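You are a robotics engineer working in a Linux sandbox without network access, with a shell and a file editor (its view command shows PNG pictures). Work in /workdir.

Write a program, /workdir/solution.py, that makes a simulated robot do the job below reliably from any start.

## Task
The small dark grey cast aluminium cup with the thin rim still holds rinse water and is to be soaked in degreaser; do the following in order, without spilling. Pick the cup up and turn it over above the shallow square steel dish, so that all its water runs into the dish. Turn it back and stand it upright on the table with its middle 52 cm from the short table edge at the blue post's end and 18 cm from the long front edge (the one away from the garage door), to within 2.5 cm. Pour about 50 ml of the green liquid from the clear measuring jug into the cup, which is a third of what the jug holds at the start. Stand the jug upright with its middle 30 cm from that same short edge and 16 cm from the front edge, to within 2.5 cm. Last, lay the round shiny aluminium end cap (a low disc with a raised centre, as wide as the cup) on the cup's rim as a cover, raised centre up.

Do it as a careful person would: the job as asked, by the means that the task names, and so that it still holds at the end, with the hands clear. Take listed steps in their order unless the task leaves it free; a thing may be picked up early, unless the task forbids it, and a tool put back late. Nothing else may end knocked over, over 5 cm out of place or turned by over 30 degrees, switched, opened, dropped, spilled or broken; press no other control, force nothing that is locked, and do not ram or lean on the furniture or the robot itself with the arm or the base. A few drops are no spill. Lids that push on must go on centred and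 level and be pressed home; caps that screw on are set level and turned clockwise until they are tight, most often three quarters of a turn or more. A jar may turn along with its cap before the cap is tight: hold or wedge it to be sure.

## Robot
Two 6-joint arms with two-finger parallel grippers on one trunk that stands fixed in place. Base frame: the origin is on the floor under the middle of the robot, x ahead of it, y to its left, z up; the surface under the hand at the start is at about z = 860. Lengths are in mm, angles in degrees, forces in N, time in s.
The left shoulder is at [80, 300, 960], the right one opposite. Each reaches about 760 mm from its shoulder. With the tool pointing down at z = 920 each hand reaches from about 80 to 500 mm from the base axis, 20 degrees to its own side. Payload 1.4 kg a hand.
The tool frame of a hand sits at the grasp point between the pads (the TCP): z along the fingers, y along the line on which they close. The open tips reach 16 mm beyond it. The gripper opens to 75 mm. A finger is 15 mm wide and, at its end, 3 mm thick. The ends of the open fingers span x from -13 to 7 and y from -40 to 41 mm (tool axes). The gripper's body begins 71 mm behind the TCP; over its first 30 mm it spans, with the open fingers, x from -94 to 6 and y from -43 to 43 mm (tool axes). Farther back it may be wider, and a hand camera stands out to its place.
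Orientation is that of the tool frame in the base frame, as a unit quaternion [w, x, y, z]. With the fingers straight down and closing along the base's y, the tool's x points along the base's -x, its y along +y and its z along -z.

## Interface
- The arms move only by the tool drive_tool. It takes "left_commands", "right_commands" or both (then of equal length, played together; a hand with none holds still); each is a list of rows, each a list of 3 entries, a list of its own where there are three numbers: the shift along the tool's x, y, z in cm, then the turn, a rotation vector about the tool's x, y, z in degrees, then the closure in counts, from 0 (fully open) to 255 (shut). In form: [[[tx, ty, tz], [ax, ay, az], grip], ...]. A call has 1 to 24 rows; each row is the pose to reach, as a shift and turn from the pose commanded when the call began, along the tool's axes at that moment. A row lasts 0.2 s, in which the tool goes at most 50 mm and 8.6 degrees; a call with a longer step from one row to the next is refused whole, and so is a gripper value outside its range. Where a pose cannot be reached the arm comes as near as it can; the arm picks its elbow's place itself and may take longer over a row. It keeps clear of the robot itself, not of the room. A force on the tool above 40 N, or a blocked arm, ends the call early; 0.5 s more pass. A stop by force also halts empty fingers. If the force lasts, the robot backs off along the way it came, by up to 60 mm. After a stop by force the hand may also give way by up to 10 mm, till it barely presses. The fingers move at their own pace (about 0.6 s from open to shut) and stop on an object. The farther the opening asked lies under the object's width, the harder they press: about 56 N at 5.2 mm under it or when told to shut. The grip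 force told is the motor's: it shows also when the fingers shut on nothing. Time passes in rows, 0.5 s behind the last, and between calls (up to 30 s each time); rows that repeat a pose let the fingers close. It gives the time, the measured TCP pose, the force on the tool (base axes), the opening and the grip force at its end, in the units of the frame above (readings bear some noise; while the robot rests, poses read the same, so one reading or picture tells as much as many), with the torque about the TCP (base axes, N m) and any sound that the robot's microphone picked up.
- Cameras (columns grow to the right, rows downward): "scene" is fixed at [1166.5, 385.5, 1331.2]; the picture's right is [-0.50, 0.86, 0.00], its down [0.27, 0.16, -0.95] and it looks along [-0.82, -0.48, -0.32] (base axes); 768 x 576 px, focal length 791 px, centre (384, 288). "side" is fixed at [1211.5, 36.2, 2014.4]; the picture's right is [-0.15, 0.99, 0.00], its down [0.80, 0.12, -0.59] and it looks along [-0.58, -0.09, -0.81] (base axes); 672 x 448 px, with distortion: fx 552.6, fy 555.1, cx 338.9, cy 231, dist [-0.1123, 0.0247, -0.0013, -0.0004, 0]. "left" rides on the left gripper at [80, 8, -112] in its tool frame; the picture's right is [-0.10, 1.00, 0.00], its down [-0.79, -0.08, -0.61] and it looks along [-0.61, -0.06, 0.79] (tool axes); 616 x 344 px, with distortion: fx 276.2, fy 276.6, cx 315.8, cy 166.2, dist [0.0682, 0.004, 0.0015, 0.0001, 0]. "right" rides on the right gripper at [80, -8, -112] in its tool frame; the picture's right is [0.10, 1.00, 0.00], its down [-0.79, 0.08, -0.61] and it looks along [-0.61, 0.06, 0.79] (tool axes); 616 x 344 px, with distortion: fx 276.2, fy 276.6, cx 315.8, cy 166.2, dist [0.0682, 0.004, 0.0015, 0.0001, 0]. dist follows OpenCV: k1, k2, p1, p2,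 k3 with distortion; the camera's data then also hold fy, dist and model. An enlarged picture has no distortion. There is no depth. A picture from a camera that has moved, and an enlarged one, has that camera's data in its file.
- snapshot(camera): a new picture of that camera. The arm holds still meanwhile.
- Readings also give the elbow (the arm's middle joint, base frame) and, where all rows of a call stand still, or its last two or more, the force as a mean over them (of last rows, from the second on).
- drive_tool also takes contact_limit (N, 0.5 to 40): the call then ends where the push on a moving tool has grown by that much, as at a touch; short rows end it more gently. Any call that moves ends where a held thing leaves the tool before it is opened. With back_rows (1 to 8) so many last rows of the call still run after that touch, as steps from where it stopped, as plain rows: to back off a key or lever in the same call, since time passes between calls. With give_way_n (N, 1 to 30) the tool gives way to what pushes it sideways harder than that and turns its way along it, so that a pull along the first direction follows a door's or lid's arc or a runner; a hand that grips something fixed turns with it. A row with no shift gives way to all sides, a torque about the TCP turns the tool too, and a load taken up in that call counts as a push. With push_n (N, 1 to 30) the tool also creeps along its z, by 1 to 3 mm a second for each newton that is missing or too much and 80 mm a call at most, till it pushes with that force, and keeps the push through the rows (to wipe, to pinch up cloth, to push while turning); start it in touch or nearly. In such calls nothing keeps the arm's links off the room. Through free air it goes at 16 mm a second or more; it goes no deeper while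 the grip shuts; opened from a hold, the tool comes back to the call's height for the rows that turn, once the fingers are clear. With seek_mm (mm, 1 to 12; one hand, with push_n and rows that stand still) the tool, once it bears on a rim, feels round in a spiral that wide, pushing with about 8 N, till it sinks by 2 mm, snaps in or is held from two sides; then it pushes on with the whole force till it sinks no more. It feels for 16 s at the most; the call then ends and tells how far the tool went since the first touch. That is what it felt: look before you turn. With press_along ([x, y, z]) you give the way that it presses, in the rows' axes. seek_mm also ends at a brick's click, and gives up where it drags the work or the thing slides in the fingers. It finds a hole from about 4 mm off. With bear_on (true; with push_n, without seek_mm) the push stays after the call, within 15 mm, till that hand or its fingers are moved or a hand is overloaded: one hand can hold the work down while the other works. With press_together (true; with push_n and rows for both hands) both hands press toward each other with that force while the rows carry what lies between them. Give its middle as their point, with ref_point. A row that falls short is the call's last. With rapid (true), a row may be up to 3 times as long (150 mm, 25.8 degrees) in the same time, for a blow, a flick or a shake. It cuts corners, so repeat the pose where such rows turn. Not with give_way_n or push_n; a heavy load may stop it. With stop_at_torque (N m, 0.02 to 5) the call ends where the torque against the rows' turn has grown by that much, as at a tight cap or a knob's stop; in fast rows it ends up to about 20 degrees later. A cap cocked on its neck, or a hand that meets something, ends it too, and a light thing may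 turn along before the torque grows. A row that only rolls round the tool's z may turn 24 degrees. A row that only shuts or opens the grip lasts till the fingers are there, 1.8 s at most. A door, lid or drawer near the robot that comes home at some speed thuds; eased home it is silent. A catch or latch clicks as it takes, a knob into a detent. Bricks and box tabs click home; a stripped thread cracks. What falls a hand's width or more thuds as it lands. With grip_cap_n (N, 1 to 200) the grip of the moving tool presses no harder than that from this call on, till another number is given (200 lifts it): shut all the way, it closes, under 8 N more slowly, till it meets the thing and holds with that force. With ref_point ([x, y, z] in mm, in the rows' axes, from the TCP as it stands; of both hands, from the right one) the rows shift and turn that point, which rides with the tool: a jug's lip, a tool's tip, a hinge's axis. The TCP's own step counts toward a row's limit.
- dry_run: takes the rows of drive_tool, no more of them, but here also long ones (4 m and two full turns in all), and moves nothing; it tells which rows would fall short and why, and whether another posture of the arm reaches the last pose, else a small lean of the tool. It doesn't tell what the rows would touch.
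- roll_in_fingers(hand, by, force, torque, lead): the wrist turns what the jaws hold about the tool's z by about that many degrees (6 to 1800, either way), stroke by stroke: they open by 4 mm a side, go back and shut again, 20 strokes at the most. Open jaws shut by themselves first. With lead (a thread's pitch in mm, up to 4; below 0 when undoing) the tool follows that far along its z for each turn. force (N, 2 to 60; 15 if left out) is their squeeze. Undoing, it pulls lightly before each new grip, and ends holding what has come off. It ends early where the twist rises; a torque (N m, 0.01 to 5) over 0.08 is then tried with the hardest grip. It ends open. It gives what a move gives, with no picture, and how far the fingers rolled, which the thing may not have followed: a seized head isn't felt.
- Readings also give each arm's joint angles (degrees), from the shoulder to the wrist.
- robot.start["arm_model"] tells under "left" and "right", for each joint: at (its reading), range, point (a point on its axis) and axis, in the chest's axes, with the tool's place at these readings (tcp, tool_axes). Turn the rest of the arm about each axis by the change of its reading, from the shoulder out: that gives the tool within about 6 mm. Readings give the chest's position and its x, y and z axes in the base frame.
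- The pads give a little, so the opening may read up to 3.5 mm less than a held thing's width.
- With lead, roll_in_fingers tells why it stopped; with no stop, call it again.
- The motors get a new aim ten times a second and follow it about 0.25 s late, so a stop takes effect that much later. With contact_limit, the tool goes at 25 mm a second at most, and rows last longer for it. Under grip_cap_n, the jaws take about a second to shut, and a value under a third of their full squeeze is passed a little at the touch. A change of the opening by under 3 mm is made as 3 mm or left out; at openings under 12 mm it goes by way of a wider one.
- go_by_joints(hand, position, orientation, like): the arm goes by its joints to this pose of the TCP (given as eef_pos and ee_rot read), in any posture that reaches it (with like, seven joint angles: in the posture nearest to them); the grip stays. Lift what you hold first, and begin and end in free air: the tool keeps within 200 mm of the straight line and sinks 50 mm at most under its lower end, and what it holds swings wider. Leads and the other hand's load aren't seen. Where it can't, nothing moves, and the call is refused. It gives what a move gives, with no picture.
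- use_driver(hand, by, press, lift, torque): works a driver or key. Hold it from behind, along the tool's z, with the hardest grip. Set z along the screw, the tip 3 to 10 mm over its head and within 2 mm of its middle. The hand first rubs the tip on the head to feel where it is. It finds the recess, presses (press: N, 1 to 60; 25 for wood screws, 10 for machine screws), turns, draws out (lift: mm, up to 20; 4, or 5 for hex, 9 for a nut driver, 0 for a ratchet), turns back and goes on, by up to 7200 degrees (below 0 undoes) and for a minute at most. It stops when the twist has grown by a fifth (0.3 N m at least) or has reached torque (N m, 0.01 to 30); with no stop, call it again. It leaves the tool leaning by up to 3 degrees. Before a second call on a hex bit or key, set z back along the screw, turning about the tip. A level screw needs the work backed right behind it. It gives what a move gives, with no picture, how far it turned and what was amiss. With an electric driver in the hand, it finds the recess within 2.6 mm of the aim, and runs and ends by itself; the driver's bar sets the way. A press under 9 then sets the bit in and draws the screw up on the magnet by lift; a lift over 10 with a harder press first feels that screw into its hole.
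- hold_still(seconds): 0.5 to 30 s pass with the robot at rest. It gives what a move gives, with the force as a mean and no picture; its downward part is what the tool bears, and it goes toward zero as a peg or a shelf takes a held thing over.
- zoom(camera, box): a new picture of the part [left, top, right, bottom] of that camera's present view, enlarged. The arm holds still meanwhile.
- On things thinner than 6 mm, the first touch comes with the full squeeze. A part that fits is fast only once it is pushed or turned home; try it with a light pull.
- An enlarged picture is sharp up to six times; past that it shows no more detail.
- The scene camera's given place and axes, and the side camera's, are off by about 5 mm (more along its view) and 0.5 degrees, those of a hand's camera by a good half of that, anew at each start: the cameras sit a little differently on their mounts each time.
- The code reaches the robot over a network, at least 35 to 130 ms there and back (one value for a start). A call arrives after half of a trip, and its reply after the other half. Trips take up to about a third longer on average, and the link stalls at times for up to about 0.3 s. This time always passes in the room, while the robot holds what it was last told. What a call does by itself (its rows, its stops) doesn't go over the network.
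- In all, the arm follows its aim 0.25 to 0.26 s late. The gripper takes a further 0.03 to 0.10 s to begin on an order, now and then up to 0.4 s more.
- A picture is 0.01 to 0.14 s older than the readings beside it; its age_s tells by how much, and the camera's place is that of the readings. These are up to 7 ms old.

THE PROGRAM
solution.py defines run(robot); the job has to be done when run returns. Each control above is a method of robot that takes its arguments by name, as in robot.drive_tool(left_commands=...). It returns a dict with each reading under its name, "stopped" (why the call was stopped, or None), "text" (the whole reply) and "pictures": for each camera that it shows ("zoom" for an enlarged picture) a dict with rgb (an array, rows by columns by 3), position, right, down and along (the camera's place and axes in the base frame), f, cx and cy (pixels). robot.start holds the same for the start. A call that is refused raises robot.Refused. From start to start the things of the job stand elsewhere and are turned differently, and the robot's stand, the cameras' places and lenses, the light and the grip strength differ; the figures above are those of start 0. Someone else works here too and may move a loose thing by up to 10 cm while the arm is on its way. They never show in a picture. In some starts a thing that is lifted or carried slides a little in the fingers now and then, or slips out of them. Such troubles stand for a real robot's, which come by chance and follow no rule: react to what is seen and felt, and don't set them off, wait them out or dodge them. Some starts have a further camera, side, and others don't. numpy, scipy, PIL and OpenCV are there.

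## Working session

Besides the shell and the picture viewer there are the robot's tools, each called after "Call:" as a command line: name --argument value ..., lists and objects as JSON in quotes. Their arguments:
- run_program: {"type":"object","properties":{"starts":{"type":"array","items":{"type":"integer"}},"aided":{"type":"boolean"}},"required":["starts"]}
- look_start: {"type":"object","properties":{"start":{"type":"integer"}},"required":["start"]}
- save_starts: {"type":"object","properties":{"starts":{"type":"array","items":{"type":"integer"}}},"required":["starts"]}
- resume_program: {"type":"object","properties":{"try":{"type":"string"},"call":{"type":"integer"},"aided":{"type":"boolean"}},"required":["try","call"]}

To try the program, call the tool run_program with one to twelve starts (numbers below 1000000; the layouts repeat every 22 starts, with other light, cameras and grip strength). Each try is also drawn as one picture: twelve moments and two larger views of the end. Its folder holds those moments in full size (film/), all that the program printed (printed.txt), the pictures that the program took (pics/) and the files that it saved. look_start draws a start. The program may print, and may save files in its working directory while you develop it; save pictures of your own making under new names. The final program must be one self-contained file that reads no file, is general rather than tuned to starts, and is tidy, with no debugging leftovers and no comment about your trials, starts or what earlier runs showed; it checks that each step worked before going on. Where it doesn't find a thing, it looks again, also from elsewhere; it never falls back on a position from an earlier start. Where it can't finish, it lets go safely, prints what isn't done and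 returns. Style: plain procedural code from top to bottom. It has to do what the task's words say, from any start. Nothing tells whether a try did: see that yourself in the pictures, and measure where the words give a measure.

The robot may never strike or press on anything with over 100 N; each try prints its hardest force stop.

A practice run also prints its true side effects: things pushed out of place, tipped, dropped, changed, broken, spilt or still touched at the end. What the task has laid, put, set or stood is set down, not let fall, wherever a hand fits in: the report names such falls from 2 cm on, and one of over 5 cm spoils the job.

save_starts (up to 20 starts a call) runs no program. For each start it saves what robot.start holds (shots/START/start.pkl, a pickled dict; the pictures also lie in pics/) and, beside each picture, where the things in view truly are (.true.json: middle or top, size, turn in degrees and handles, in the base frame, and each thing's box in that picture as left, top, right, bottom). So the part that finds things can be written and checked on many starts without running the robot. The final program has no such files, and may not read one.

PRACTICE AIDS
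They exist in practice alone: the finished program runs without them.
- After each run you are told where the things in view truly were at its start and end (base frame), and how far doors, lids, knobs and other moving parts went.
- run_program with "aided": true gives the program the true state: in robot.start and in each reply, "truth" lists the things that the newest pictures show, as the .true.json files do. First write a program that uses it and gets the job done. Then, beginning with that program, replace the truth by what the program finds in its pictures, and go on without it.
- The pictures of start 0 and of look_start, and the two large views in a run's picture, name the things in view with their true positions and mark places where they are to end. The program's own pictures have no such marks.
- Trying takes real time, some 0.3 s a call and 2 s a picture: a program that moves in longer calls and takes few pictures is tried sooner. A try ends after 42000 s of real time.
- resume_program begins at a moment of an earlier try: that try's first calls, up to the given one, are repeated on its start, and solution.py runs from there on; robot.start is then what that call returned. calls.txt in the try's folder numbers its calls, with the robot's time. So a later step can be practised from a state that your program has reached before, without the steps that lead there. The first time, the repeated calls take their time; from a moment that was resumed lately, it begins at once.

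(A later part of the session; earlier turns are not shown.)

View /tmp/a.png

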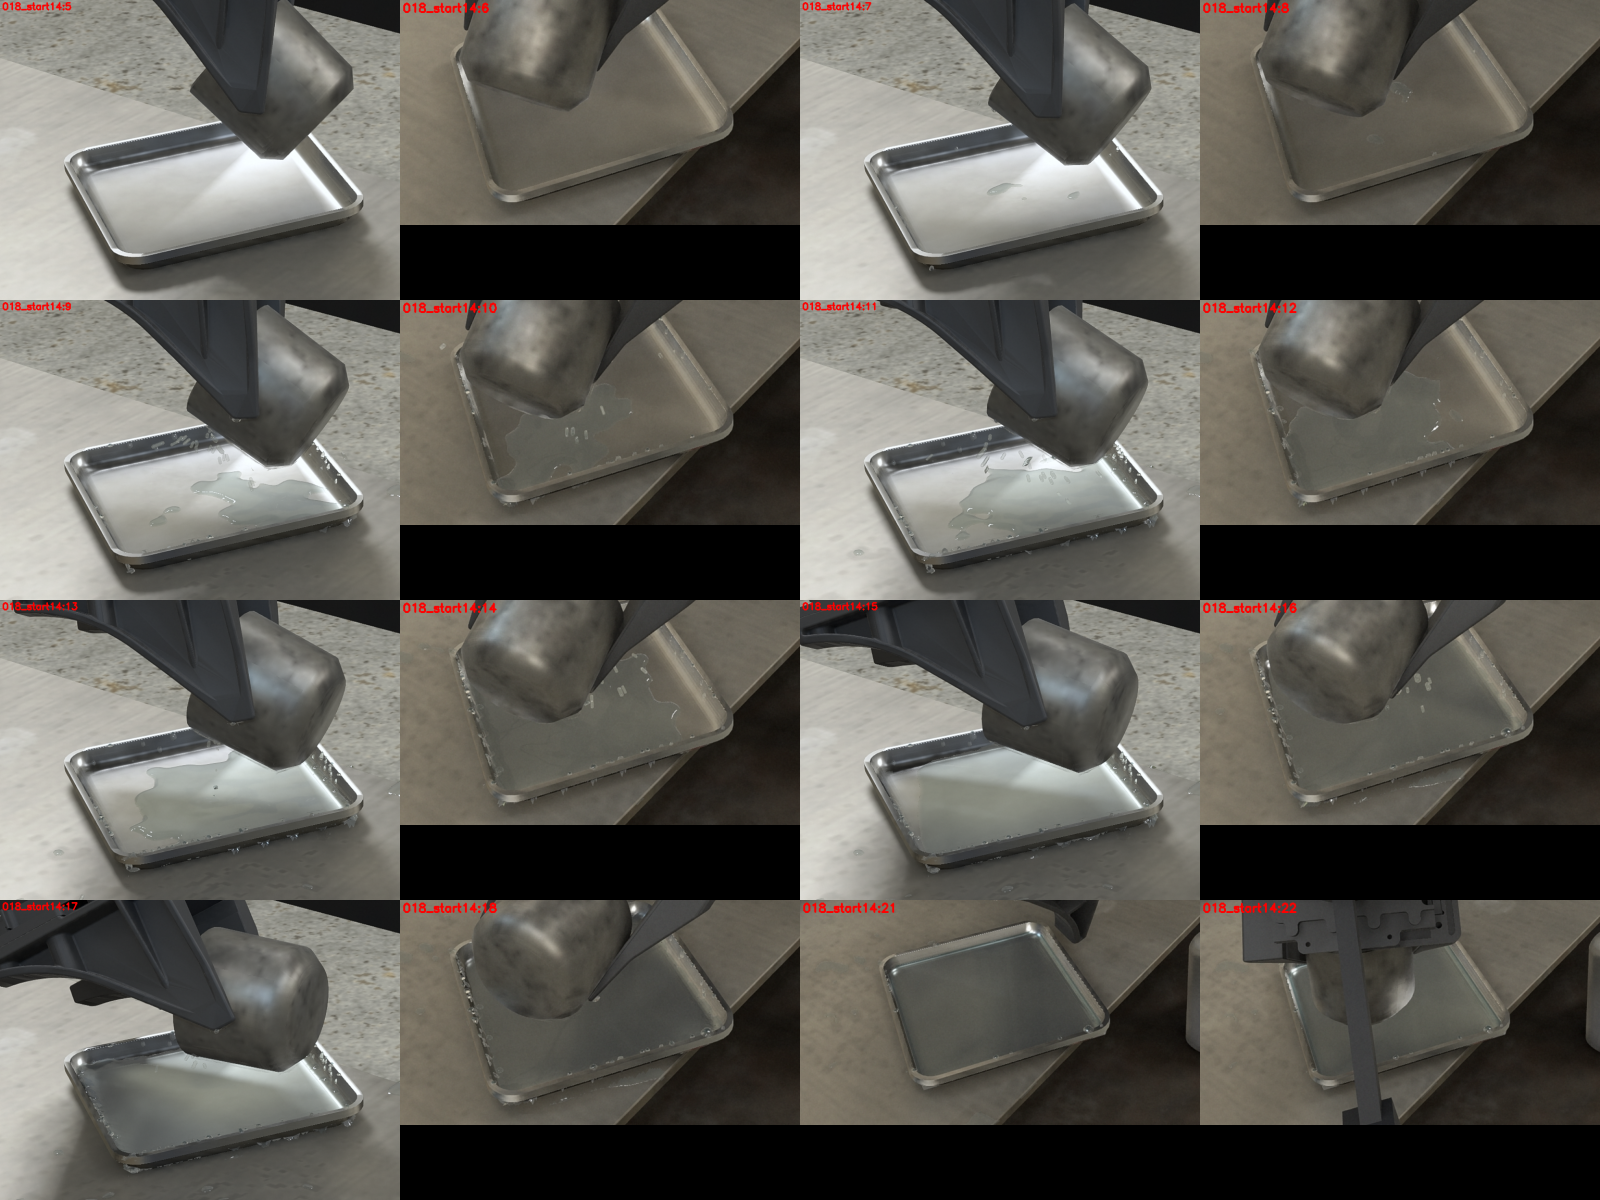

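```bash
cd /workdir/dev && ls && wc -l src/* && cat src/10_head.py src/20_arm.py
```

```text
aik.py
base.py
build.sh
e1.py
e2.py
e3.py
e4.py
ed.py
geo1.py
geo2.py
geo3.py
geo4.py
geo5.py
hooks.py
manh.py
off.py
ortho.py
piv.py
piv2.py
piv3.py
raw.py
search1.py
search2.py
show.py
sm.py
src
t_all.py
t_cal.py
t_cap.py
t_find.py
t_jl.py
t_jug.py
t_kin.py
t_lev.py
t_ortho.py
t_plan.py
t_seat.py
t_sv.py
t_trav.py
t_vis.py
t_watch.py
tile.py
vis0.py
x1.py
x2.py
x3.py
x4.py
x5.py
x6.py
x7.py
x8.py
  171 src/10_head.py
  345 src/20_arm.py
  366 src/30_see.py
  201 src/40_find.py
  169 src/50_hold.py
  111 src/60_pour.py
  207 src/70_job.py
 1570 total
"""Empty the cup into the dish, stand it at its place, pour degreaser in and cover it.

All seeing is done with the hand cameras, by fitting the outlines of the things to the edges in
the pictures. A Kalman filter learns how far each arm's readings are off from those fits and from
the room's straight lines. Lengths are in mm and angles in degrees. A pose is (position, axes). A
thing's own frame has its origin in the middle of its foot, and the jug's x points at its spout.
"""
import itertools
from contextlib import suppress

import cv2
import numpy as np
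from scipy.ndimage import maximum_filter
from scipy.spatial import KDTree
from scipy.spatial.transform import Rotation

TABLE = 860.0
HANDS = ("left", "right")
OTHER = {"left": "right", "right": "left"}
X, Y, Z = np.eye(3)

# Goals, as distances from the table's front edge and from its short edge.
GOALS = {"cup": (180.0, 520.0), "jug": (160.0, 300.0)}
GOAL_TRIM = {"cup": 5.0, "jug": 12.0}
DOSE_ML = 50.0
ENOUGH_ML = 43.0

# The room that each thing takes up, as upright cylinders: x, y, radius, bottom, top.
SOLIDS = {
    "cup": [(0, 0, 31, 0, 55)],
    "cap": [(0, 0, 31, 0, 16)],
    "dish": [(0, 0, 62, 0, 12)] + [(x, y, 24, 0, 12) for x in (-38, 38) for y in (-38, 38)],
    "jug": [(0, 0, 53, 0, 40), (0, 0, 57, 55, 95), (0, 0, 60, 110, 145), (62, 0, 8, 143, 145),
            (56, 0, 8, 130, 134), (-72, 0, 13, 125, 140), (-92, 0, 12, 30, 140)],
}
HEIGHT = {"cup": 55.0, "cap": 15.0, "dish": 12.0, "jug": 145.0}
# Balls that cover a finger (y from its pad) and the rest of the hand: x, y, z, radius.
FINGER_BALLS = np.array([(1, 2, 11, 6), (-1, 3, -2, 8), (-2, 4, -16, 9), (-19, 4, -16, 9),
                         (-6, 7, -36, 13), (-36, 7, -36, 13), (-8, 11, -56, 16),
                         (-44, 11, -56, 16), (-79, 11, -60, 16)], float)
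BODY_BALLS = np.array([(x, y, -86, 25) for x in (-17, -71) for y in (-26, 26)]
                      + [(80, 0, -112, 20), (40, 0, -128, 18), (-44, 0, -130, 36),
                         (-44, 0, -175, 42), (-100, 0, -166, 36)], float)

# Where the filter keeps its unknowns. Per arm: six joint offsets, the shift of the camera on its
# mount and the shift of the arm's base. Per thing, and for the table's corner: x and y.
SLOTS = {"left": slice(0, 12), "right": slice(12, 24), "cup": slice(24, 26), "cap": slice(26, 28),
         "dish": slice(28, 30), "jug": slice(30, 32), "corner": slice(32, 34)}
ARM_DOUBT = np.array([0.6, 0.7, 0.7, 3, 3, 3, 4, 4, 4, 30, 30, 30])
TIP_DOUBT = 3.0
ARM_DRIFT = np.array([0.08, 0.05, 0.05, 0.15, 0.15, 0.2, 0, 0, 0, 0.4, 0.4, 0.4])
MOST_SLACK = np.array([2.5, 4, 4, 7, 7, 7])
FINGER_BIAS = np.array([-2.9, -1.1, 0.1])

# Views of the table: swing towards the other arm, reach, height and pitch of the hand.
VIEWS = {"left": [(0, 320, 250, 30), (32, 330, 250, 26), (-15, 220, 200, 8), (10, 210, 200, 8)],
         "right": [(32, 330, 250, 26), (0, 320, 250, 30), (15, 250, 220, 16), (0, 210, 200, 8)]}
MORE_VIEWS = [(-12, 280, 230, 24), (14, 340, 260, 26), (45, 300, 240, 20), (22, 220, 200, 8)]
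PARKED = (-15, 220, 210, 10)
WATCHER = {"jug": "left", "dish": "right", "cup": "right", "cap": "right"}
LEAST_SEEN = 0.22
GOOD_FIT = {"cup": 0.45, "cap": 0.42, "dish": 0.38, "jug": 0.27}

# Grips: pitches of the fingers, best first; openings before and during the hold.
PITCHES = {"cup": (52, 55, 58, 48, 44), "cap": (45, 48, 50, 40, 35), "jug": (66, 70, 62)}
WIDE = {"cup": 75, "cap": 75, "jug": 30}
HELD = {"cup": (57, 65), "cap": (57, 65), "jug": (6, 14)}
CARRIER = {"cup": "right", "cap": "right", "jug": "left"}
SEAT_DOUBT = {"cup": (1.2, 1.2, 1.2, 0.6, 2, 0), "cap": (1.2, 1.2, 1.2, 0.6, 2, 0), "jug": (2, 2, 2, 3, 3, 3)}
MOST_SLIDE = {"cup": 10, "cap": 6, "jug": 18}
LOAD_DOUBT = {"cup": 0.4, "cap": 0.2, "jug": 1.0}
CARRY_PACE = 0.5
MOST_LEAN = 14

SPOUT = np.array([70.0, 0, 144])
JUG_SHRINK = np.array([0.987] * 3 + [1] * 3)
SCALE_MARKS = (120.4, 107.0, 93.5, 79.7, 65.2, 50.4, 34.7)
CUP_BORE = 28.0
CUP_FLOOR = 7.0

# The full jug begins to pour at ONSET, and each further degree frees so many ml. A brisk tip
# from BRINK and back lets a share of that run out.
BRINK = 61.0
ONSET = 67.8
ML_PER_DEGREE = 9.2
SHARE = 0.72

link = {}
arms = {}
belief = {}
headings = {}
progress = {}


class Trouble(Exception):
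    """A step has not gone as planned."""


# ---------------------------------------------------------------- geometry

def turn(vector):
    """Rotation matrices from rotation vectors."""
    vector = np.asarray(vector, float)
    matrices = Rotation.from_rotvec(vector.reshape(-1, 3), degrees=True).as_matrix()
    return matrices.reshape(vector.shape + (3,))


def about(axis, angle):
    return turn(np.asarray(angle, float)[..., None] * axis)


def turn_vector(matrix):
    return Rotation.from_matrix(matrix).as_rotvec(degrees=True)


def apply(matrix, vector):
    return (matrix @ np.asarray(vector, float)[..., None])[..., 0]


def length(vector):
    return np.linalg.norm(vector, axis=-1)


def unit(vector):
    return vector / (length(vector)[..., None] + 1e-12)


def level(azimuth):
    """The horizontal unit vector with that azimuth."""
    angle = np.radians(azimuth)
    return np.stack([np.cos(angle), np.sin(angle), 0 * angle], -1)


def azimuth_of(vector):
    return np.degrees(np.arctan2(vector[..., 1], vector[..., 0]))


def tilt_of(axes):
    return np.degrees(np.arccos(np.clip(axes[..., 2, 2], -1, 1)))


def wrapped(angle):
    return (angle + 180) % 360 - 180


def tool_axes(azimuth, pitch):
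    """The fingers point towards the azimuth, raised by pitch from straight down."""
    return about(Z, azimuth) @ about(Y, 180 - np.asarray(pitch, float))


def compose(outer, inner):
    return outer[0] + apply(outer[1], inner[0]), outer[1] @ inner[1]


def inverse(pose):
    back = np.swapaxes(pose[1], -1, -2)
    return -apply(back, pose[0]), back


def shifted(pose, shift):
    return pose[0] + shift, pose[1]


def between(start, end):
    """Closely spaced poses on the straight way from one pose to another."""
    swing = turn_vector(end[1] @ start[1].T)
    count = 2 + int(max(length(end[0] - start[0]) / 8, length(swing) / 3))
    share = np.linspace(0, 1, count)[:, None]
    return start[0] + share * (end[0] - start[0]), turn(share * swing) @ start[1]


# ---------------------------------------------------------------- the arms

def set_up(robot):
    link.update(robot=robot, readings=robot.start)
    headings.clear()
    progress.clear()
    doubt = np.r_[ARM_DOUBT, ARM_DOUBT, np.full(10, 1000.0)]
    belief.update(mean=np.zeros(len(doubt)), cov=np.diag(doubt ** 2))
    for hand in HANDS:
        model = robot.start["arm_model"][hand]
        used = [0, 1, 3, 4, 5, 6]
        points = np.array(model["point"])[used] + robot.start["chest position"]
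        at = np.array(model["at"])[used]
        axes = Rotation.from_matrix(np.array(model["tool_axes"]).T).as_matrix()
        tcp = np.array(model["tcp"]) + robot.start["chest position"]
        wrist = points[5] + axes[:, 2] * ((points[4] - points[5]) @ axes[:, 2])
        outward = np.cross(model["axis"][1], Z)
        forearm = points[3] - points[2]
        picture = robot.start["pictures"][hand]
        arms[hand] = {
            "base": np.r_[points[0, :2], points[1, 2]],
            "offset": (points[1] - points[0]) @ outward,
            "links": (length(points[2] - points[1]), length(forearm), length(wrist - points[3])),
            "bend": np.degrees(np.arctan2(forearm @ outward, forearm[2])) - at[1] - at[2],
            "wrist": axes.T @ (wrist - tcp),
            "range": np.array(model["range"])[used] - np.array([0, 0, 0, 0, 90, 0])[:, None],
            "mount": compose(inverse(read_pose(hand)), camera_pose(picture)),
            "commanded": read_pose(hand),
            "slack": np.zeros(6),
            "grip": 0,
            "load": None,
            "way": None,
        }
        tip = read_pose(hand)
        rows = np.zeros((3, len(doubt)))
        rows[:, SLOTS[hand]] = (corrected(hand, tip, np.eye(12))[0] - tip[0]).T
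        learn(rows, np.zeros(3), TIP_DOUBT ** 2 * np.eye(3))


def read_pose(hand):
    w, x, y, z = link["readings"][hand + "_ee_rot"]
    return np.array(link["readings"][hand + "_eef_pos"]), Rotation.from_quat([x, y, z, w]).as_matrix()


def opening(hand):
    return link["readings"][hand + "_opening"]


def skeleton(hand, joints):
    """The tool's pose, the elbow and the end of the forearm at these joint angles."""
    arm = arms[hand]
    yaw, shoulder, elbow, pitch, swivel, roll = np.moveaxis(joints, -1, 0)
    plane = about(Z, yaw)
    points = [arm["base"] + arm["offset"] * plane[..., 0]]
    leans = (shoulder, shoulder + elbow + arm["bend"], shoulder + elbow + pitch)
    for size, lean in zip(arm["links"], leans):
        points.append(points[-1] + size * (plane @ about(Y, lean))[..., 2])
    axes = plane @ about(Y, leans[2]) @ about(X, -swivel) @ about(Z, roll)
    return (points[3] - axes @ arm["wrist"], axes), points[1], points[2]


def forward(hand, joints):
    return skeleton(hand, joints)[0]


def backward(hand, pose):
    """Joint angles for a pose of the tool, and by how many degrees they stay inside their range."""
    arm = arms[hand]
    position, axes = pose
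    upper, fore, last = arm["links"]
    wrist = position + axes @ arm["wrist"] - arm["base"]
    yaw = azimuth_of(wrist)
    local = about(Z, -yaw) @ axes
    lean = np.arctan2(local[..., 0, 2], local[..., 2, 2]) % (2 * np.pi)
    out = length(wrist[..., :2]) - arm["offset"] - last * np.sin(lean)
    up = wrist[..., 2] - last * np.cos(lean)
    stretch = (out ** 2 + up ** 2 - upper ** 2 - fore ** 2) / (2 * upper * fore)
    fold = np.arccos(np.clip(stretch, -1, 1))
    shoulder = np.arctan2(out, up) - np.arctan2(fore * np.sin(fold), upper + fore * np.cos(fold))
    across = np.cos(lean)[..., None] * local[..., 0, :] - np.sin(lean)[..., None] * local[..., 2, :]
    elbow = fold - np.radians(arm["bend"])
    joints = wrapped(np.degrees(np.stack([
        np.radians(yaw), shoulder, elbow, lean - shoulder - elbow,
        np.arcsin(np.clip(local[..., 1, 2], -1, 1)), np.arctan2(-across[..., 1], across[..., 0])], -1)))
    spare = np.minimum(joints - arm["range"][:, 0], arm["range"][:, 1] - joints).min(-1)
    return joints, np.minimum(spare, np.where(stretch > 1, 100 * (1 - stretch), np.degrees(fold)) - 10)


def errors_of(hand):
    return belief["mean"][SLOTS[hand]]


def corrected(hand, pose, errors):
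    """Where the tool truly is when its pose reads as given."""
    position, axes = forward(hand, backward(hand, pose)[0] + errors[..., :6])
    return position + errors[..., 9:], axes


def joints_for(hand, pose):
    """The joint readings at which the tool truly has this pose, and their spare range."""
    errors = errors_of(hand)
    joints = backward(hand, shifted(pose, -errors[9:]))[0] - errors[:6]
    spare = np.minimum(backward(hand, shifted(pose, -errors[9:]))[1],
                       backward(hand, forward(hand, joints))[1])
    return joints, spare


def true_pose(hand):
    return corrected(hand, read_pose(hand), errors_of(hand))


def aimed_joints(hand):
    return backward(hand, arms[hand]["commanded"])[0] - arms[hand]["slack"]


def aimed_pose(hand):
    return corrected(hand, forward(hand, aimed_joints(hand)), errors_of(hand))


def bearing(hand, point):
    return azimuth_of(point - arms[hand]["base"])


def send(hand, poses, **options):
    """Play commanded poses, one a row. Tells why the call ended early, or gives None."""
    arm = arms[hand]
    shifts, swings = compose(inverse(arm["commanded"]), poses)
    rows = [[(shift / 10).tolist(), swing.tolist(), arm["grip"]]
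            for shift, swing in zip(shifts, turn_vector(swings))]
    link["readings"] = reply = link["robot"].drive_tool(**{hand + "_commands": rows}, **options)
    reason = reply["stopped"] or next((key for key in reply if "out of reach" in key), None)
    arm["commanded"] = read_pose(hand) if reason else (poses[0][-1], poses[1][-1])
    if reason:
        arm["slack"] = np.zeros(6)
    return reason


def play(hand, joints):
    reason = send(hand, forward(hand, joints))
    if reason:
        raise Trouble(f"the {hand} arm stopped: {reason}")


def drive(hand, joints, pace=1.0):
    """Go through a list of joint readings, easing in and out of each call."""
    joints = np.vstack([backward(hand, arms[hand]["commanded"])[0], joints + arms[hand]["slack"]])
    positions, axes = forward(hand, joints)
    swings = length(turn_vector(axes[1:] @ np.swapaxes(axes[:-1], 1, 2)))
    steps = np.maximum(length(np.diff(positions, axis=0)) / 28, swings / 5) / pace + 1e-6
    marks = np.r_[0, np.cumsum(steps)]
    calls = int(np.ceil(marks[-1] / 23))
    rows = int(np.ceil(marks[-1] / calls)) + 1
    eased = (1 - np.cos(np.pi * np.arange(1, rows + 1) / rows)) / 2
    for call in range(calls):
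        wanted = (call + eased) * marks[-1] / calls
        play(hand, np.array([np.interp(wanted, marks, angles) for angles in joints.T]).T)


def take_up_slack(hand, share):
    """Add part of what the joints lag behind their aim to all further commands."""
    lag = aimed_joints(hand) - backward(hand, read_pose(hand))[0]
    arms[hand]["slack"] = np.clip(arms[hand]["slack"] + share * lag, -MOST_SLACK, MOST_SLACK)


def settle(hand, tolerance=1.2):
    """Make up for the sag and friction of the joints."""
    wanted = aimed_joints(hand)
    goal = forward(hand, wanted)
    for _ in range(4):
        position, axes = read_pose(hand)
        if max(length(position - goal[0]), 1.5 * length(turn_vector(axes @ goal[1].T))) < tolerance:
            return
        take_up_slack(hand, 0.8)
        drive(hand, wanted[None], 0.3)


def relax(hand):
    """Go to the same aim without making up for a load."""
    wanted = aimed_joints(hand)
    arms[hand]["slack"] = np.zeros(6)
    drive(hand, wanted[None], 0.1)


def follow(hand, poses, pace=1.0):
    joints, spare = joints_for(hand, poses)
    if spare.min() < min(0, spare[0] - 1):
        raise Trouble(f"the {hand} arm cannot reach that far")
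    drive(hand, joints, pace)


def pitched(hand, pose, most):
    """Poses pitched up round the TCP by as little as gives the joints room, but at most so far."""
    leans = np.arange(0, most, 0.5)
    position = pose[0][..., None, :]
    turned = about(level(bearing(hand, position) - 90), leans) @ pose[1][..., None, :, :]
    best = (np.minimum(joints_for(hand, (position, turned))[1], 6) - 0.1 * leans).argmax(-1)
    return pose[0], np.take_along_axis(turned, best[..., None, None, None], -3)[..., 0, :, :]


def go_straight(hand, pose, pace=1.0):
    follow(hand, pitched(hand, between(aimed_pose(hand), pose), MOST_LEAN), pace)


def set_grip(hand, width, **options):
    """Move the fingers to an opening, with the arm at rest."""
    arms[hand]["grip"] = int(np.clip(round(255 * (1 - width / 75)), 0, 255))
    position, axes = arms[hand]["commanded"]
    send(hand, (np.array([position] * 3), np.array([axes] * 3)), **options)


# ---------------------------------------------------------------- keeping clear

def foot_of(name):
    return np.r_[belief["mean"][SLOTS[name]], TABLE + progress.get(name + " raised", 0)]


def pose_of(name):
    return foot_of(name), about(Z, headings[name])


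def hull_points(name, pose):
    """Points all round a thing that has this pose."""
    points = np.vstack([[x, y, z] + radius * level(np.arange(0.0, 360, 30 if radius > 30 else 90))
                        for x, y, radius, bottom, top in SOLIDS[name] for z in np.linspace(bottom, top, 3)])
    return pose[0][..., None, :] + points @ np.swapaxes(pose[1], -1, -2)


def gap_to_things(centres, radii, skip=()):
    """The least distance from a set of balls to the things on the table."""
    gap = np.full(centres.shape[:-2], 1000.0)
    for name in headings:
        if name in skip or any(arm["load"] and arm["load"][0] == name for arm in arms.values()):
            continue
        for x, y, radius, _, height in SOLIDS[name]:
            middle = foot_of(name) + about(Z, headings[name]) @ [x, y, 0]
            aside = length((centres - middle)[..., :2]) - radius
            above = centres[..., 2] - middle[2] - height
            outside = np.hypot(np.maximum(aside, 0), np.maximum(above, 0))
            gap = np.minimum(gap, (outside + np.minimum(np.maximum(aside, above), 0) - radii).min(-1))
    return gap


def arm_balls(hand, pose, width):
    """Centres and radii of balls that cover the hand and the forearm."""
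    pad = FINGER_BALLS + [0, width / 2, 0, 0]
    balls = np.vstack([pad, pad * [1, -1, 1, 1], BODY_BALLS])
    centres = pose[0][..., None, :] + balls[:, :3] @ np.swapaxes(pose[1], -1, -2)
    _, elbow, end = skeleton(hand, backward(hand, pose)[0])
    forearm = np.stack([end + share * (elbow - end) for share in np.linspace(0, 1, 5)], -2)
    return np.concatenate([centres, forearm], -2), np.r_[balls[:, 3], np.full(5, 43.0)]


def room_taken(hand, poses):
    """One list of the balls that an arm and its load fill at some poses."""
    centres, radii = arm_balls(hand, poses, opening(hand))
    if arms[hand]["load"]:
        name, seat = arms[hand]["load"]
        points = hull_points(name, compose(poses, seat))
        centres, radii = np.concatenate([centres, points], -2), np.r_[radii, np.full(points.shape[-2], 8.0)]
    return centres.reshape(-1, 3), np.resize(radii, centres.size // 3)


def gap_to_balls(centres, radii, others):
    gaps = [KDTree(others[0][others[1] == radius]).query(centres)[0] - radius for radius in set(others[1])]
    return (np.min(gaps, axis=0) - radii).min(-1)


def hand_gap(hand, pose, width, skip=()):
    """The least distance from the hand and forearm to the table, the things and the other arm."""
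    centres, radii = arm_balls(hand, pose, width)
    return np.min([gap_to_things(centres, radii, skip), (centres[..., 2] - radii).min(-1) - TABLE,
                   gap_to_balls(centres, radii, room_taken(OTHER[hand], true_pose(OTHER[hand]))) - 10], axis=0)


def thing_gap(name, pose, skip=()):
    """The least distance from a carried thing to the table and the things on it."""
    points = hull_points(name, pose)
    return np.minimum(gap_to_things(points, 0, skip + (name,)), points[..., 2].min(-1) - TABLE)


def gap_at(hand, pose):
    gap = hand_gap(hand, pose, opening(hand))
    if arms[hand]["load"]:
        name, seat = arms[hand]["load"]
        gap = np.minimum(gap, thing_gap(name, compose(pose, seat)))
    return gap


def joint_line(first, last):
    return np.linspace(first, last, 2 + int(np.abs(last - first).max() / 1.5))


def ways_between(hand, start, goal):
    """Lists of joint readings that lead to a pose: ever higher ways, then detours near the robot."""
    (first, spare), (last, last_spare) = joints_for(hand, start), joints_for(hand, goal)
    for lift in (0, 25, 50, 80, 120, 160, 200):
        top = min(start[0][2], goal[0][2]) + lift
        corners = [shifted(pose, Z * max(0, top - pose[0][2])) for pose in (start, goal)]
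        legs = [joints_for(hand, pitched(hand, between(a, b), MOST_LEAN))
                for a, b in zip([start] + corners, corners + [goal])]
        if not arms[hand]["load"]:
            legs[1] = joint_line(legs[0][0][-1], legs[2][0][0]), legs[2][1][:1]
        if np.concatenate([leg[1] for leg in legs]).min() >= min(0, spare - 1):
            yield np.vstack([leg[0] for leg in legs])
    if last_spare > 0 and not arms[hand]["load"]:
        views = itertools.product(range(-20, 41, 15), (200, 280, 360), (200, 270, 340), (10, 30, 50))
        stops = [joints_for(hand, polar_pose(hand, *view))[0] for view in views]
        for stop in sorted(stops, key=lambda stop: length(stop - first) + length(stop - last)):
            yield np.vstack([joint_line(first, stop), joint_line(stop, last)])


def travel(hand, goal, pace=1.0):
    """Go to a pose on the first way that keeps clear of everything known."""
    start, goal, best = aimed_pose(hand), pitched(hand, goal, MOST_LEAN), (-14, None)
    for joints in ways_between(hand, start, goal):
        poses = corrected(hand, forward(hand, joints), errors_of(hand))
        gap = gap_at(hand, poses)
        needed = np.minimum(gap[0] + 0.3 * length(poses[0] - start[0]),
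                            gap[-1] + 0.3 * length(poses[0] - goal[0]))
        surplus = (gap - np.minimum(needed, 22)).min()
        if surplus > best[0]:
            best = surplus, joints
        if surplus > -2:
            break
    if best[1] is None:
        raise Trouble(f"the {hand} arm has no clear way")
    drive(hand, best[1], pace)


def park(hand):
    travel(hand, polar_pose(hand, *PARKED))


def rise(hand):
    """Lift the hand straight up, to well above the things."""
    start = aimed_pose(hand)
    if start[0][2] < TABLE + 180:
        follow(hand, pitched(hand, between(start, shifted(start, (TABLE + 190 - start[0][2]) * Z)), 60))


def polar_pose(hand, inward, reach, height, pitch):
    """A pose straight out from the shoulder, swung inwards."""
    azimuth = -inward if hand == "left" else inward
    position = arms[hand]["base"] * [1, 1, 0] + reach * level(float(azimuth)) + (TABLE + height) * Z
    return pitched(hand, (position, tool_axes(azimuth, pitch)), 40)
```

```bash
cd /workdir/dev && cat src/50_hold.py src/60_pour.py
```

```text
# ---------------------------------------------------------------- picking up and setting down

def held_pose(hand):
    return compose(true_pose(hand), arms[hand]["load"][1])


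def holding(hand, pose):
    """The tool's pose that brings the held thing to a pose."""
    return compose(pose, inverse(arms[hand]["load"][1]))


def in_fingers(hand):
    least, most = HELD[arms[hand]["load"][0]]
    return least < opening(hand) < most


def check_seat(hand):
    """Measure how the held thing sits in the fingers, and tell whether it is still held well.

    The jug is seen by the other hand's camera.
    """
    arm = arms[hand]
    name = arm["load"][0]
    if not in_fingers(hand):
        raise Trouble(f"the {name} is not between the fingers")
    shot, outline, doubt = look(OTHER[hand] if name == "jug" else hand), OUTLINES[name], np.array(SEAT_DOUBT[name])
    firm, pivot = compose(true_pose(hand), arm["firm seat"]), inverse(arm["firm seat"])[0]
    slid = fit(shot, outline, shifted(held_pose(hand), -8 * Z), 3 * doubt + [0, 0, 8, 0, 0, 0], 2000, pivot=pivot)[0]
    close = enlarge(shot, np.vstack([hull_points(name, firm), hull_points(name, slid)]), 12)
    firm, slid = (fit(close, outline, pose, doubt, 2000, pivot=pivot) for pose in (firm, slid))
    has_slid = slid[1] > firm[1] + 0.07
    pose, quality, seen = slid if has_slid else firm
    if quality < GOOD_FIT[name] or seen < LEAST_SEEN:
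        return False
    arm["load"] = name, compose(inverse(true_pose(hand)), pose)
    if has_slid:
        arm["firm seat"] = arm["load"][1]
    return abs(inverse(arm["load"][1])[0][2] - arm["grip height"]) < MOST_SLIDE[name]


def grasp_on(name, pitch):
    """The tool's pose in the thing's own frame when it grips it."""
    axes = tool_axes(-90 if name == "jug" else 0, pitch)
    if name == "cap":
        return np.array([2.0, 0, -2]) - apply(axes, [7, 0, 16]), axes
    return np.broadcast_to([-95.0, -4, 72] if name == "jug" else [3.0, 0, 36], axes.shape[:-1]), axes


def ease(hand, pose, width, skip=(), backs=(0, 40, 80, 120)):
    """How much room the hand has on its straight way to a pose, in the joints and on the table."""
    rooms = []
    for back in backs:
        near = pitched(hand, shifted(pose, 8 * Z - back * pose[1][..., 2]), MOST_LEAN)
        room = np.minimum(2 * joints_for(hand, near)[1], hand_gap(hand, near, width, skip))
        rooms.append(room - np.abs(tilt_of(near[1]) - tilt_of(pose[1])))
    return np.min(rooms, axis=0)


def plan_grasp(hand, name, destination):
    """The best pitch and heading for gripping a thing that has to go to that destination."""
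    pitches = np.array(PITCHES[name], float)[:, None]
    sides = np.arange(-45.0, 46, 5)
    grasp = grasp_on(name, pitches + 0 * sides)
    facing = bearing(hand, foot_of(name)) + sides if name != "jug" else headings[name] + 0 * sides
    room = ease(hand, compose((foot_of(name), about(Z, facing)), grasp), WIDE[name], (name,))
    facing_there = bearing(hand, destination) + sides + (90 if name == "jug" else 0)
    there = compose((destination, about(Z, facing_there)), grasp)
    room = np.minimum(room, ease(hand, there, WIDE[name], (name, "cup"), (0, 40)).max(1)[:, None])
    merit = np.minimum(room, 14) - 0.05 * np.abs(sides) - 0.1 * np.abs(pitches - pitches[0])
    row, column = np.unravel_index(merit.argmax(), merit.shape)
    if room[row, column] < -3:
        raise Trouble(f"there is no room to grip the {name}")
    return pitches[row, 0], facing[column]


def watch_jug(foot):
    watch("right", foot + 80 * Z, 95, 35, 400, keep_off=room_taken("left", true_pose("left")))


def pick_up(hand, name, destination):
    pitch, facing = plan_grasp(hand, name, destination)
    grasp = grasp_on(name, pitch)
    set_grip(hand, WIDE[name])
    for back in (120, 55, 0):
        upright = about(Z, headings[name] if name == "jug" else facing)
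        tool = compose((foot_of(name), upright), grasp)
        pose = shifted(tool, 5 * Z * (name == "cap") - back * tool[1][:, 2])
        if back == 120:
            travel(hand, pose)
        else:
            go_straight(hand, pose, 0.5)
        settle(hand)
        if (back or name != "jug") and not sight(hand, name):
            raise Trouble(f"the {name} is not where it was")
    if name == "cap":
        go_straight(hand, compose((foot_of(name), upright), grasp), 0.1)
    set_grip(hand, 0)
    seat = compose(inverse(true_pose(hand)), (foot_of(name), upright))
    arms[hand].update({"load": (name, seat), "firm seat": seat, "grip height": grasp[0][2]})
    if not in_fingers(hand):
        raise Trouble(f"the fingers have missed the {name}")
    if name == "jug":
        watch_jug(foot_of(name))
    elif check_seat(hand):
        arms[hand]["firm seat"] = arms[hand]["load"][1]
    go_straight(hand, shifted(aimed_pose(hand), 22 * Z), 0.2)
    loosen(hand, LOAD_DOUBT[name] * np.array([0, 0.3, 0.3, 1, 1, 1, 0, 0, 0, 0, 0, 0]))
    settle(hand)
    if not check_seat(hand):
        lower(hand, (foot_of(name), upright))
        raise Trouble(f"the {name} has not come up well with the fingers")


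def plan_landing(hand, foot, skip=()):
    """The axes with which the held thing is best set down there."""
    name = arms[hand]["load"][0]
    sides = np.arange(-45.0, 46, 5)
    facing = sides + (headings[name] if name == "jug" else bearing(hand, foot))
    room = ease(hand, holding(hand, (foot, about(Z, facing))), WIDE[name], skip, (0, 40, 80))
    return about(Z, facing[(np.minimum(room, 14) - 0.05 * np.abs(sides)).argmax()])


def free_spot(name, wished, most):
    """The place nearest to a wished one, and at most so far off, where a thing has room to stand."""
    offsets = np.vstack([reach * level(np.arange(0.0, 360, 30)) for reach in np.linspace(0, most, 7)])
    room = gap_to_things((wished + offsets)[:, None], SOLIDS[name][0][2], (name,))
    room = np.minimum(room, wished[0] + offsets[:, 0] - foot_of("corner")[0] - 70)
    best = (np.minimum(room, 30) - 10 * length(offsets) / most).argmax()
    if room[best] < 3:
        raise Trouble(f"there is no room to stand the {name}")
    return wished + offsets[best]


def let_go(hand):
    name, pose = arms[hand]["load"][0], held_pose(hand)
    arms[hand].update(load=None, way=None)
    if name == "cap":
        progress["cap raised"] = HEIGHT["cup"] * (length((pose[0] - foot_of("cup"))[:2]) < 30)
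    set_grip(hand, min(opening(hand) + 5, 75))
    set_grip(hand, WIDE[name])
    forget(name, pose[0])
    headings[name] = azimuth_of(pose[1][:, 0])
    back_off(hand)


def back_off(hand):
    tool = aimed_pose(hand)
    go_straight(hand, shifted(tool, 4 * Z - 60 * tool[1][:, 2]), 0.4)


def lower(hand, pose):
    go_straight(hand, holding(hand, shifted(pose, -3 * Z)), 0.08)
    relax(hand)
    let_go(hand)


def set_down(hand, foot):
    name = arms[hand]["load"][0]
    upright = plan_landing(hand, foot)
    travel(hand, holding(hand, (foot + 25 * Z, upright)), CARRY_PACE)
    if name == "jug":
        watch_jug(foot)
    for height in (25, 10):
        go_straight(hand, holding(hand, (foot + height * Z, upright)), 0.2)
        settle(hand)
        check_seat(hand)
    lower(hand, (foot, upright))


# ---------------------------------------------------------------- pouring
# A way of tipping is a dict: the rim point, the direction, and the rim point's place at each tilt.

def tipped(lip, place, direction, tilt):
    """The pose of a vessel tipped towards a direction, with a point of its rim held at a place."""
    axes = turn(level(direction + 90) * np.asarray(tilt)[..., None]) @ about(Z, direction - azimuth_of(lip))
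    return place - apply(axes, lip), axes


def lowest_way(hand, lip, direction, tilts, spots, heights):
    """The way on which the lip stays lowest over the spots, for as many tilts as the arm has room."""
    name = arms[hand]["load"][0]
    vessel = tipped(lip, spots[:, None] + heights[:, None] * Z, direction, tilts[:, None] + 0 * heights)
    tool, points = holding(hand, vessel), hull_points(name, vessel)
    spare = joints_for(hand, tool)[1]
    margin = np.interp(tilts, [30, 55], [14, 5])[:, None]
    floor = TABLE + np.interp(tilts, [45, 60], [24, 13])[:, None]
    free = ((spare > 4) & (hand_gap(hand, tool, opening(hand)) > margin + 2)
            & (gap_to_things(points, 0) > margin) & (points[..., 2].min(-1) > floor))
    count = int(np.cumprod(free.any(1)).sum())
    lowest = free.argmax(1)[:count]
    return {"lip": lip, "direction": direction, "tilts": tilts[:count],
            "places": spots[:count] + heights[lowest, None] * Z, "spare": spare[np.arange(count), lowest]}


def plan_emptying(hand):
    """The way on which the cup turns farthest, low over the dish."""
    def merit(way):
        return 4 * len(way["tilts"]) - 0.4 * way["places"][8:21, 2].mean()

    tilts = np.arange(0.0, 141, 5)
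    ways = [lowest_way(hand, 30 * level(side) + HEIGHT["cup"] * Z, bearing(hand, foot_of("dish")) + swing,
                       tilts, foot_of("dish") + 0 * tilts[:, None], np.arange(26.0, 170, 4))
            for side in (-30.0, -40, -50, -60) for swing in (-65, -75, -85, -95, -105)]
    ways = [way for way in ways if 110 in way["tilts"]]
    if not ways:
        raise Trouble("the cup cannot be turned over above the dish")
    return max(ways, key=merit)


def plan_pouring(hand, directions):
    """The way on which the jug starts beside the cup and its spout comes low over it."""
    def merit(way):
        heights = way["places"][:, 2]
        return min(way["spare"].min(), 20) - heights[-4:].mean() - 0.3 * heights.mean() - 0.15 * way["direction"]

    tilts = np.arange(0.0, 86, 5)
    short = np.interp(tilts, [0, 45], [42, 12])[:, None]
    ways = [lowest_way(hand, SPOUT, direction, tilts, foot_of("cup") - short * level(direction),
                       np.arange(62.0, 240, 2)) for direction in directions]
    ways = [way for way in ways if 80 in way["tilts"]]
    if not ways:
        raise Trouble("the jug cannot be brought over the cup")
    return max(ways, key=merit)


def tipping(hand, way, tilts):
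    """The tool's poses at some tilts on a way of tipping."""
    places = np.stack([np.interp(tilts, way["tilts"], values) for values in way["places"].T], -1)
    return holding(hand, tipped(way["lip"], places, way["direction"], tilts))


def tip(hand, way, tilt, pace):
    """Tip the held vessel along its way, in stages, making up for the joints' lag after each."""
    arms[hand]["way"] = way
    now = tilt_of(compose(aimed_pose(hand), arms[hand]["load"][1])[1])
    stages = np.linspace(now, tilt, 2 + int(abs(tilt - now) / 12))
    fade = np.linspace(1, 0, 7)[:, None]
    for first, last in zip(stages, stages[1:]):
        if not in_fingers(hand):
            raise Trouble(f"the {arms[hand]['load'][0]} has left the fingers")
        take_up_slack(hand, 0.6)
        start, (positions, axes) = aimed_pose(hand), tipping(hand, way, np.linspace(first, last, 7))
        swing = turn_vector(start[1] @ axes[0].T)
        follow(hand, (positions + fade * (start[0] - positions[0]), turn(fade * swing) @ axes), pace)


def tip_briskly(hand, way, tilt):
    """Tip the jug from the brink to a tilt and back in one go, so that its stream does not cling."""
    eased = (1 - np.cos(np.pi * np.arange(1, 9) / 8)) / 2
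    tilts = np.r_[BRINK + (tilt - BRINK) * eased, np.full(6, tilt), tilt + (BRINK - 5 - tilt) * eased]
    take_up_slack(hand, 0.6)
    play(hand, joints_for(hand, tipping(hand, way, tilts))[0] + arms[hand]["slack"])


def right_again(hand):
    """Turn a tipped vessel upright."""
    tip(hand, arms[hand]["way"], 0, 0.4)
    arms[hand]["way"] = None
    settle(hand)


def liquid_level(shot, foot):
    """The height above the cup's foot at which the green ends on its far wall, or None."""
    heights = np.arange(9.0, 52, 0.5)
    sides = level(azimuth_of(foot - eye_pose(shot)[0]) + np.arange(-40.0, 41))
    image = np.log(cv2.GaussianBlur(shot["rgb"].astype(np.float32), (0, 0), 1) + 8)
    wall = sample(image, project(shot, foot + CUP_BORE * sides + heights[:, None, None] * Z))
    steps = np.convolve(np.median(wall @ [-1, 0.5, 0.5], axis=1), np.repeat([-1, 0, 1], [5, 1, 5]) / 5, "valid")
    peaks = (steps == maximum_filter(steps, 9)) & (steps > max(0.025, 0.5 * steps.max()))
    return heights[5:-5][peaks][-1] if peaks.any() else None


def measure_liquid(hand):
    """The ml of green liquid in the cup, or None if they cannot be seen."""
    close = enlarge(look(hand), hull_points("cup", pose_of("cup")), 10)
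    pose, quality, _ = fit(close, cup_outline, pose_of("cup"), [2, 2, 2, 0, 0, 0])
    height = liquid_level(close, pose[0]) if quality > GOOD_FIT["cup"] else None
    return None if height is None else np.pi * CUP_BORE ** 2 * (height - CUP_FLOOR) / 1000
```

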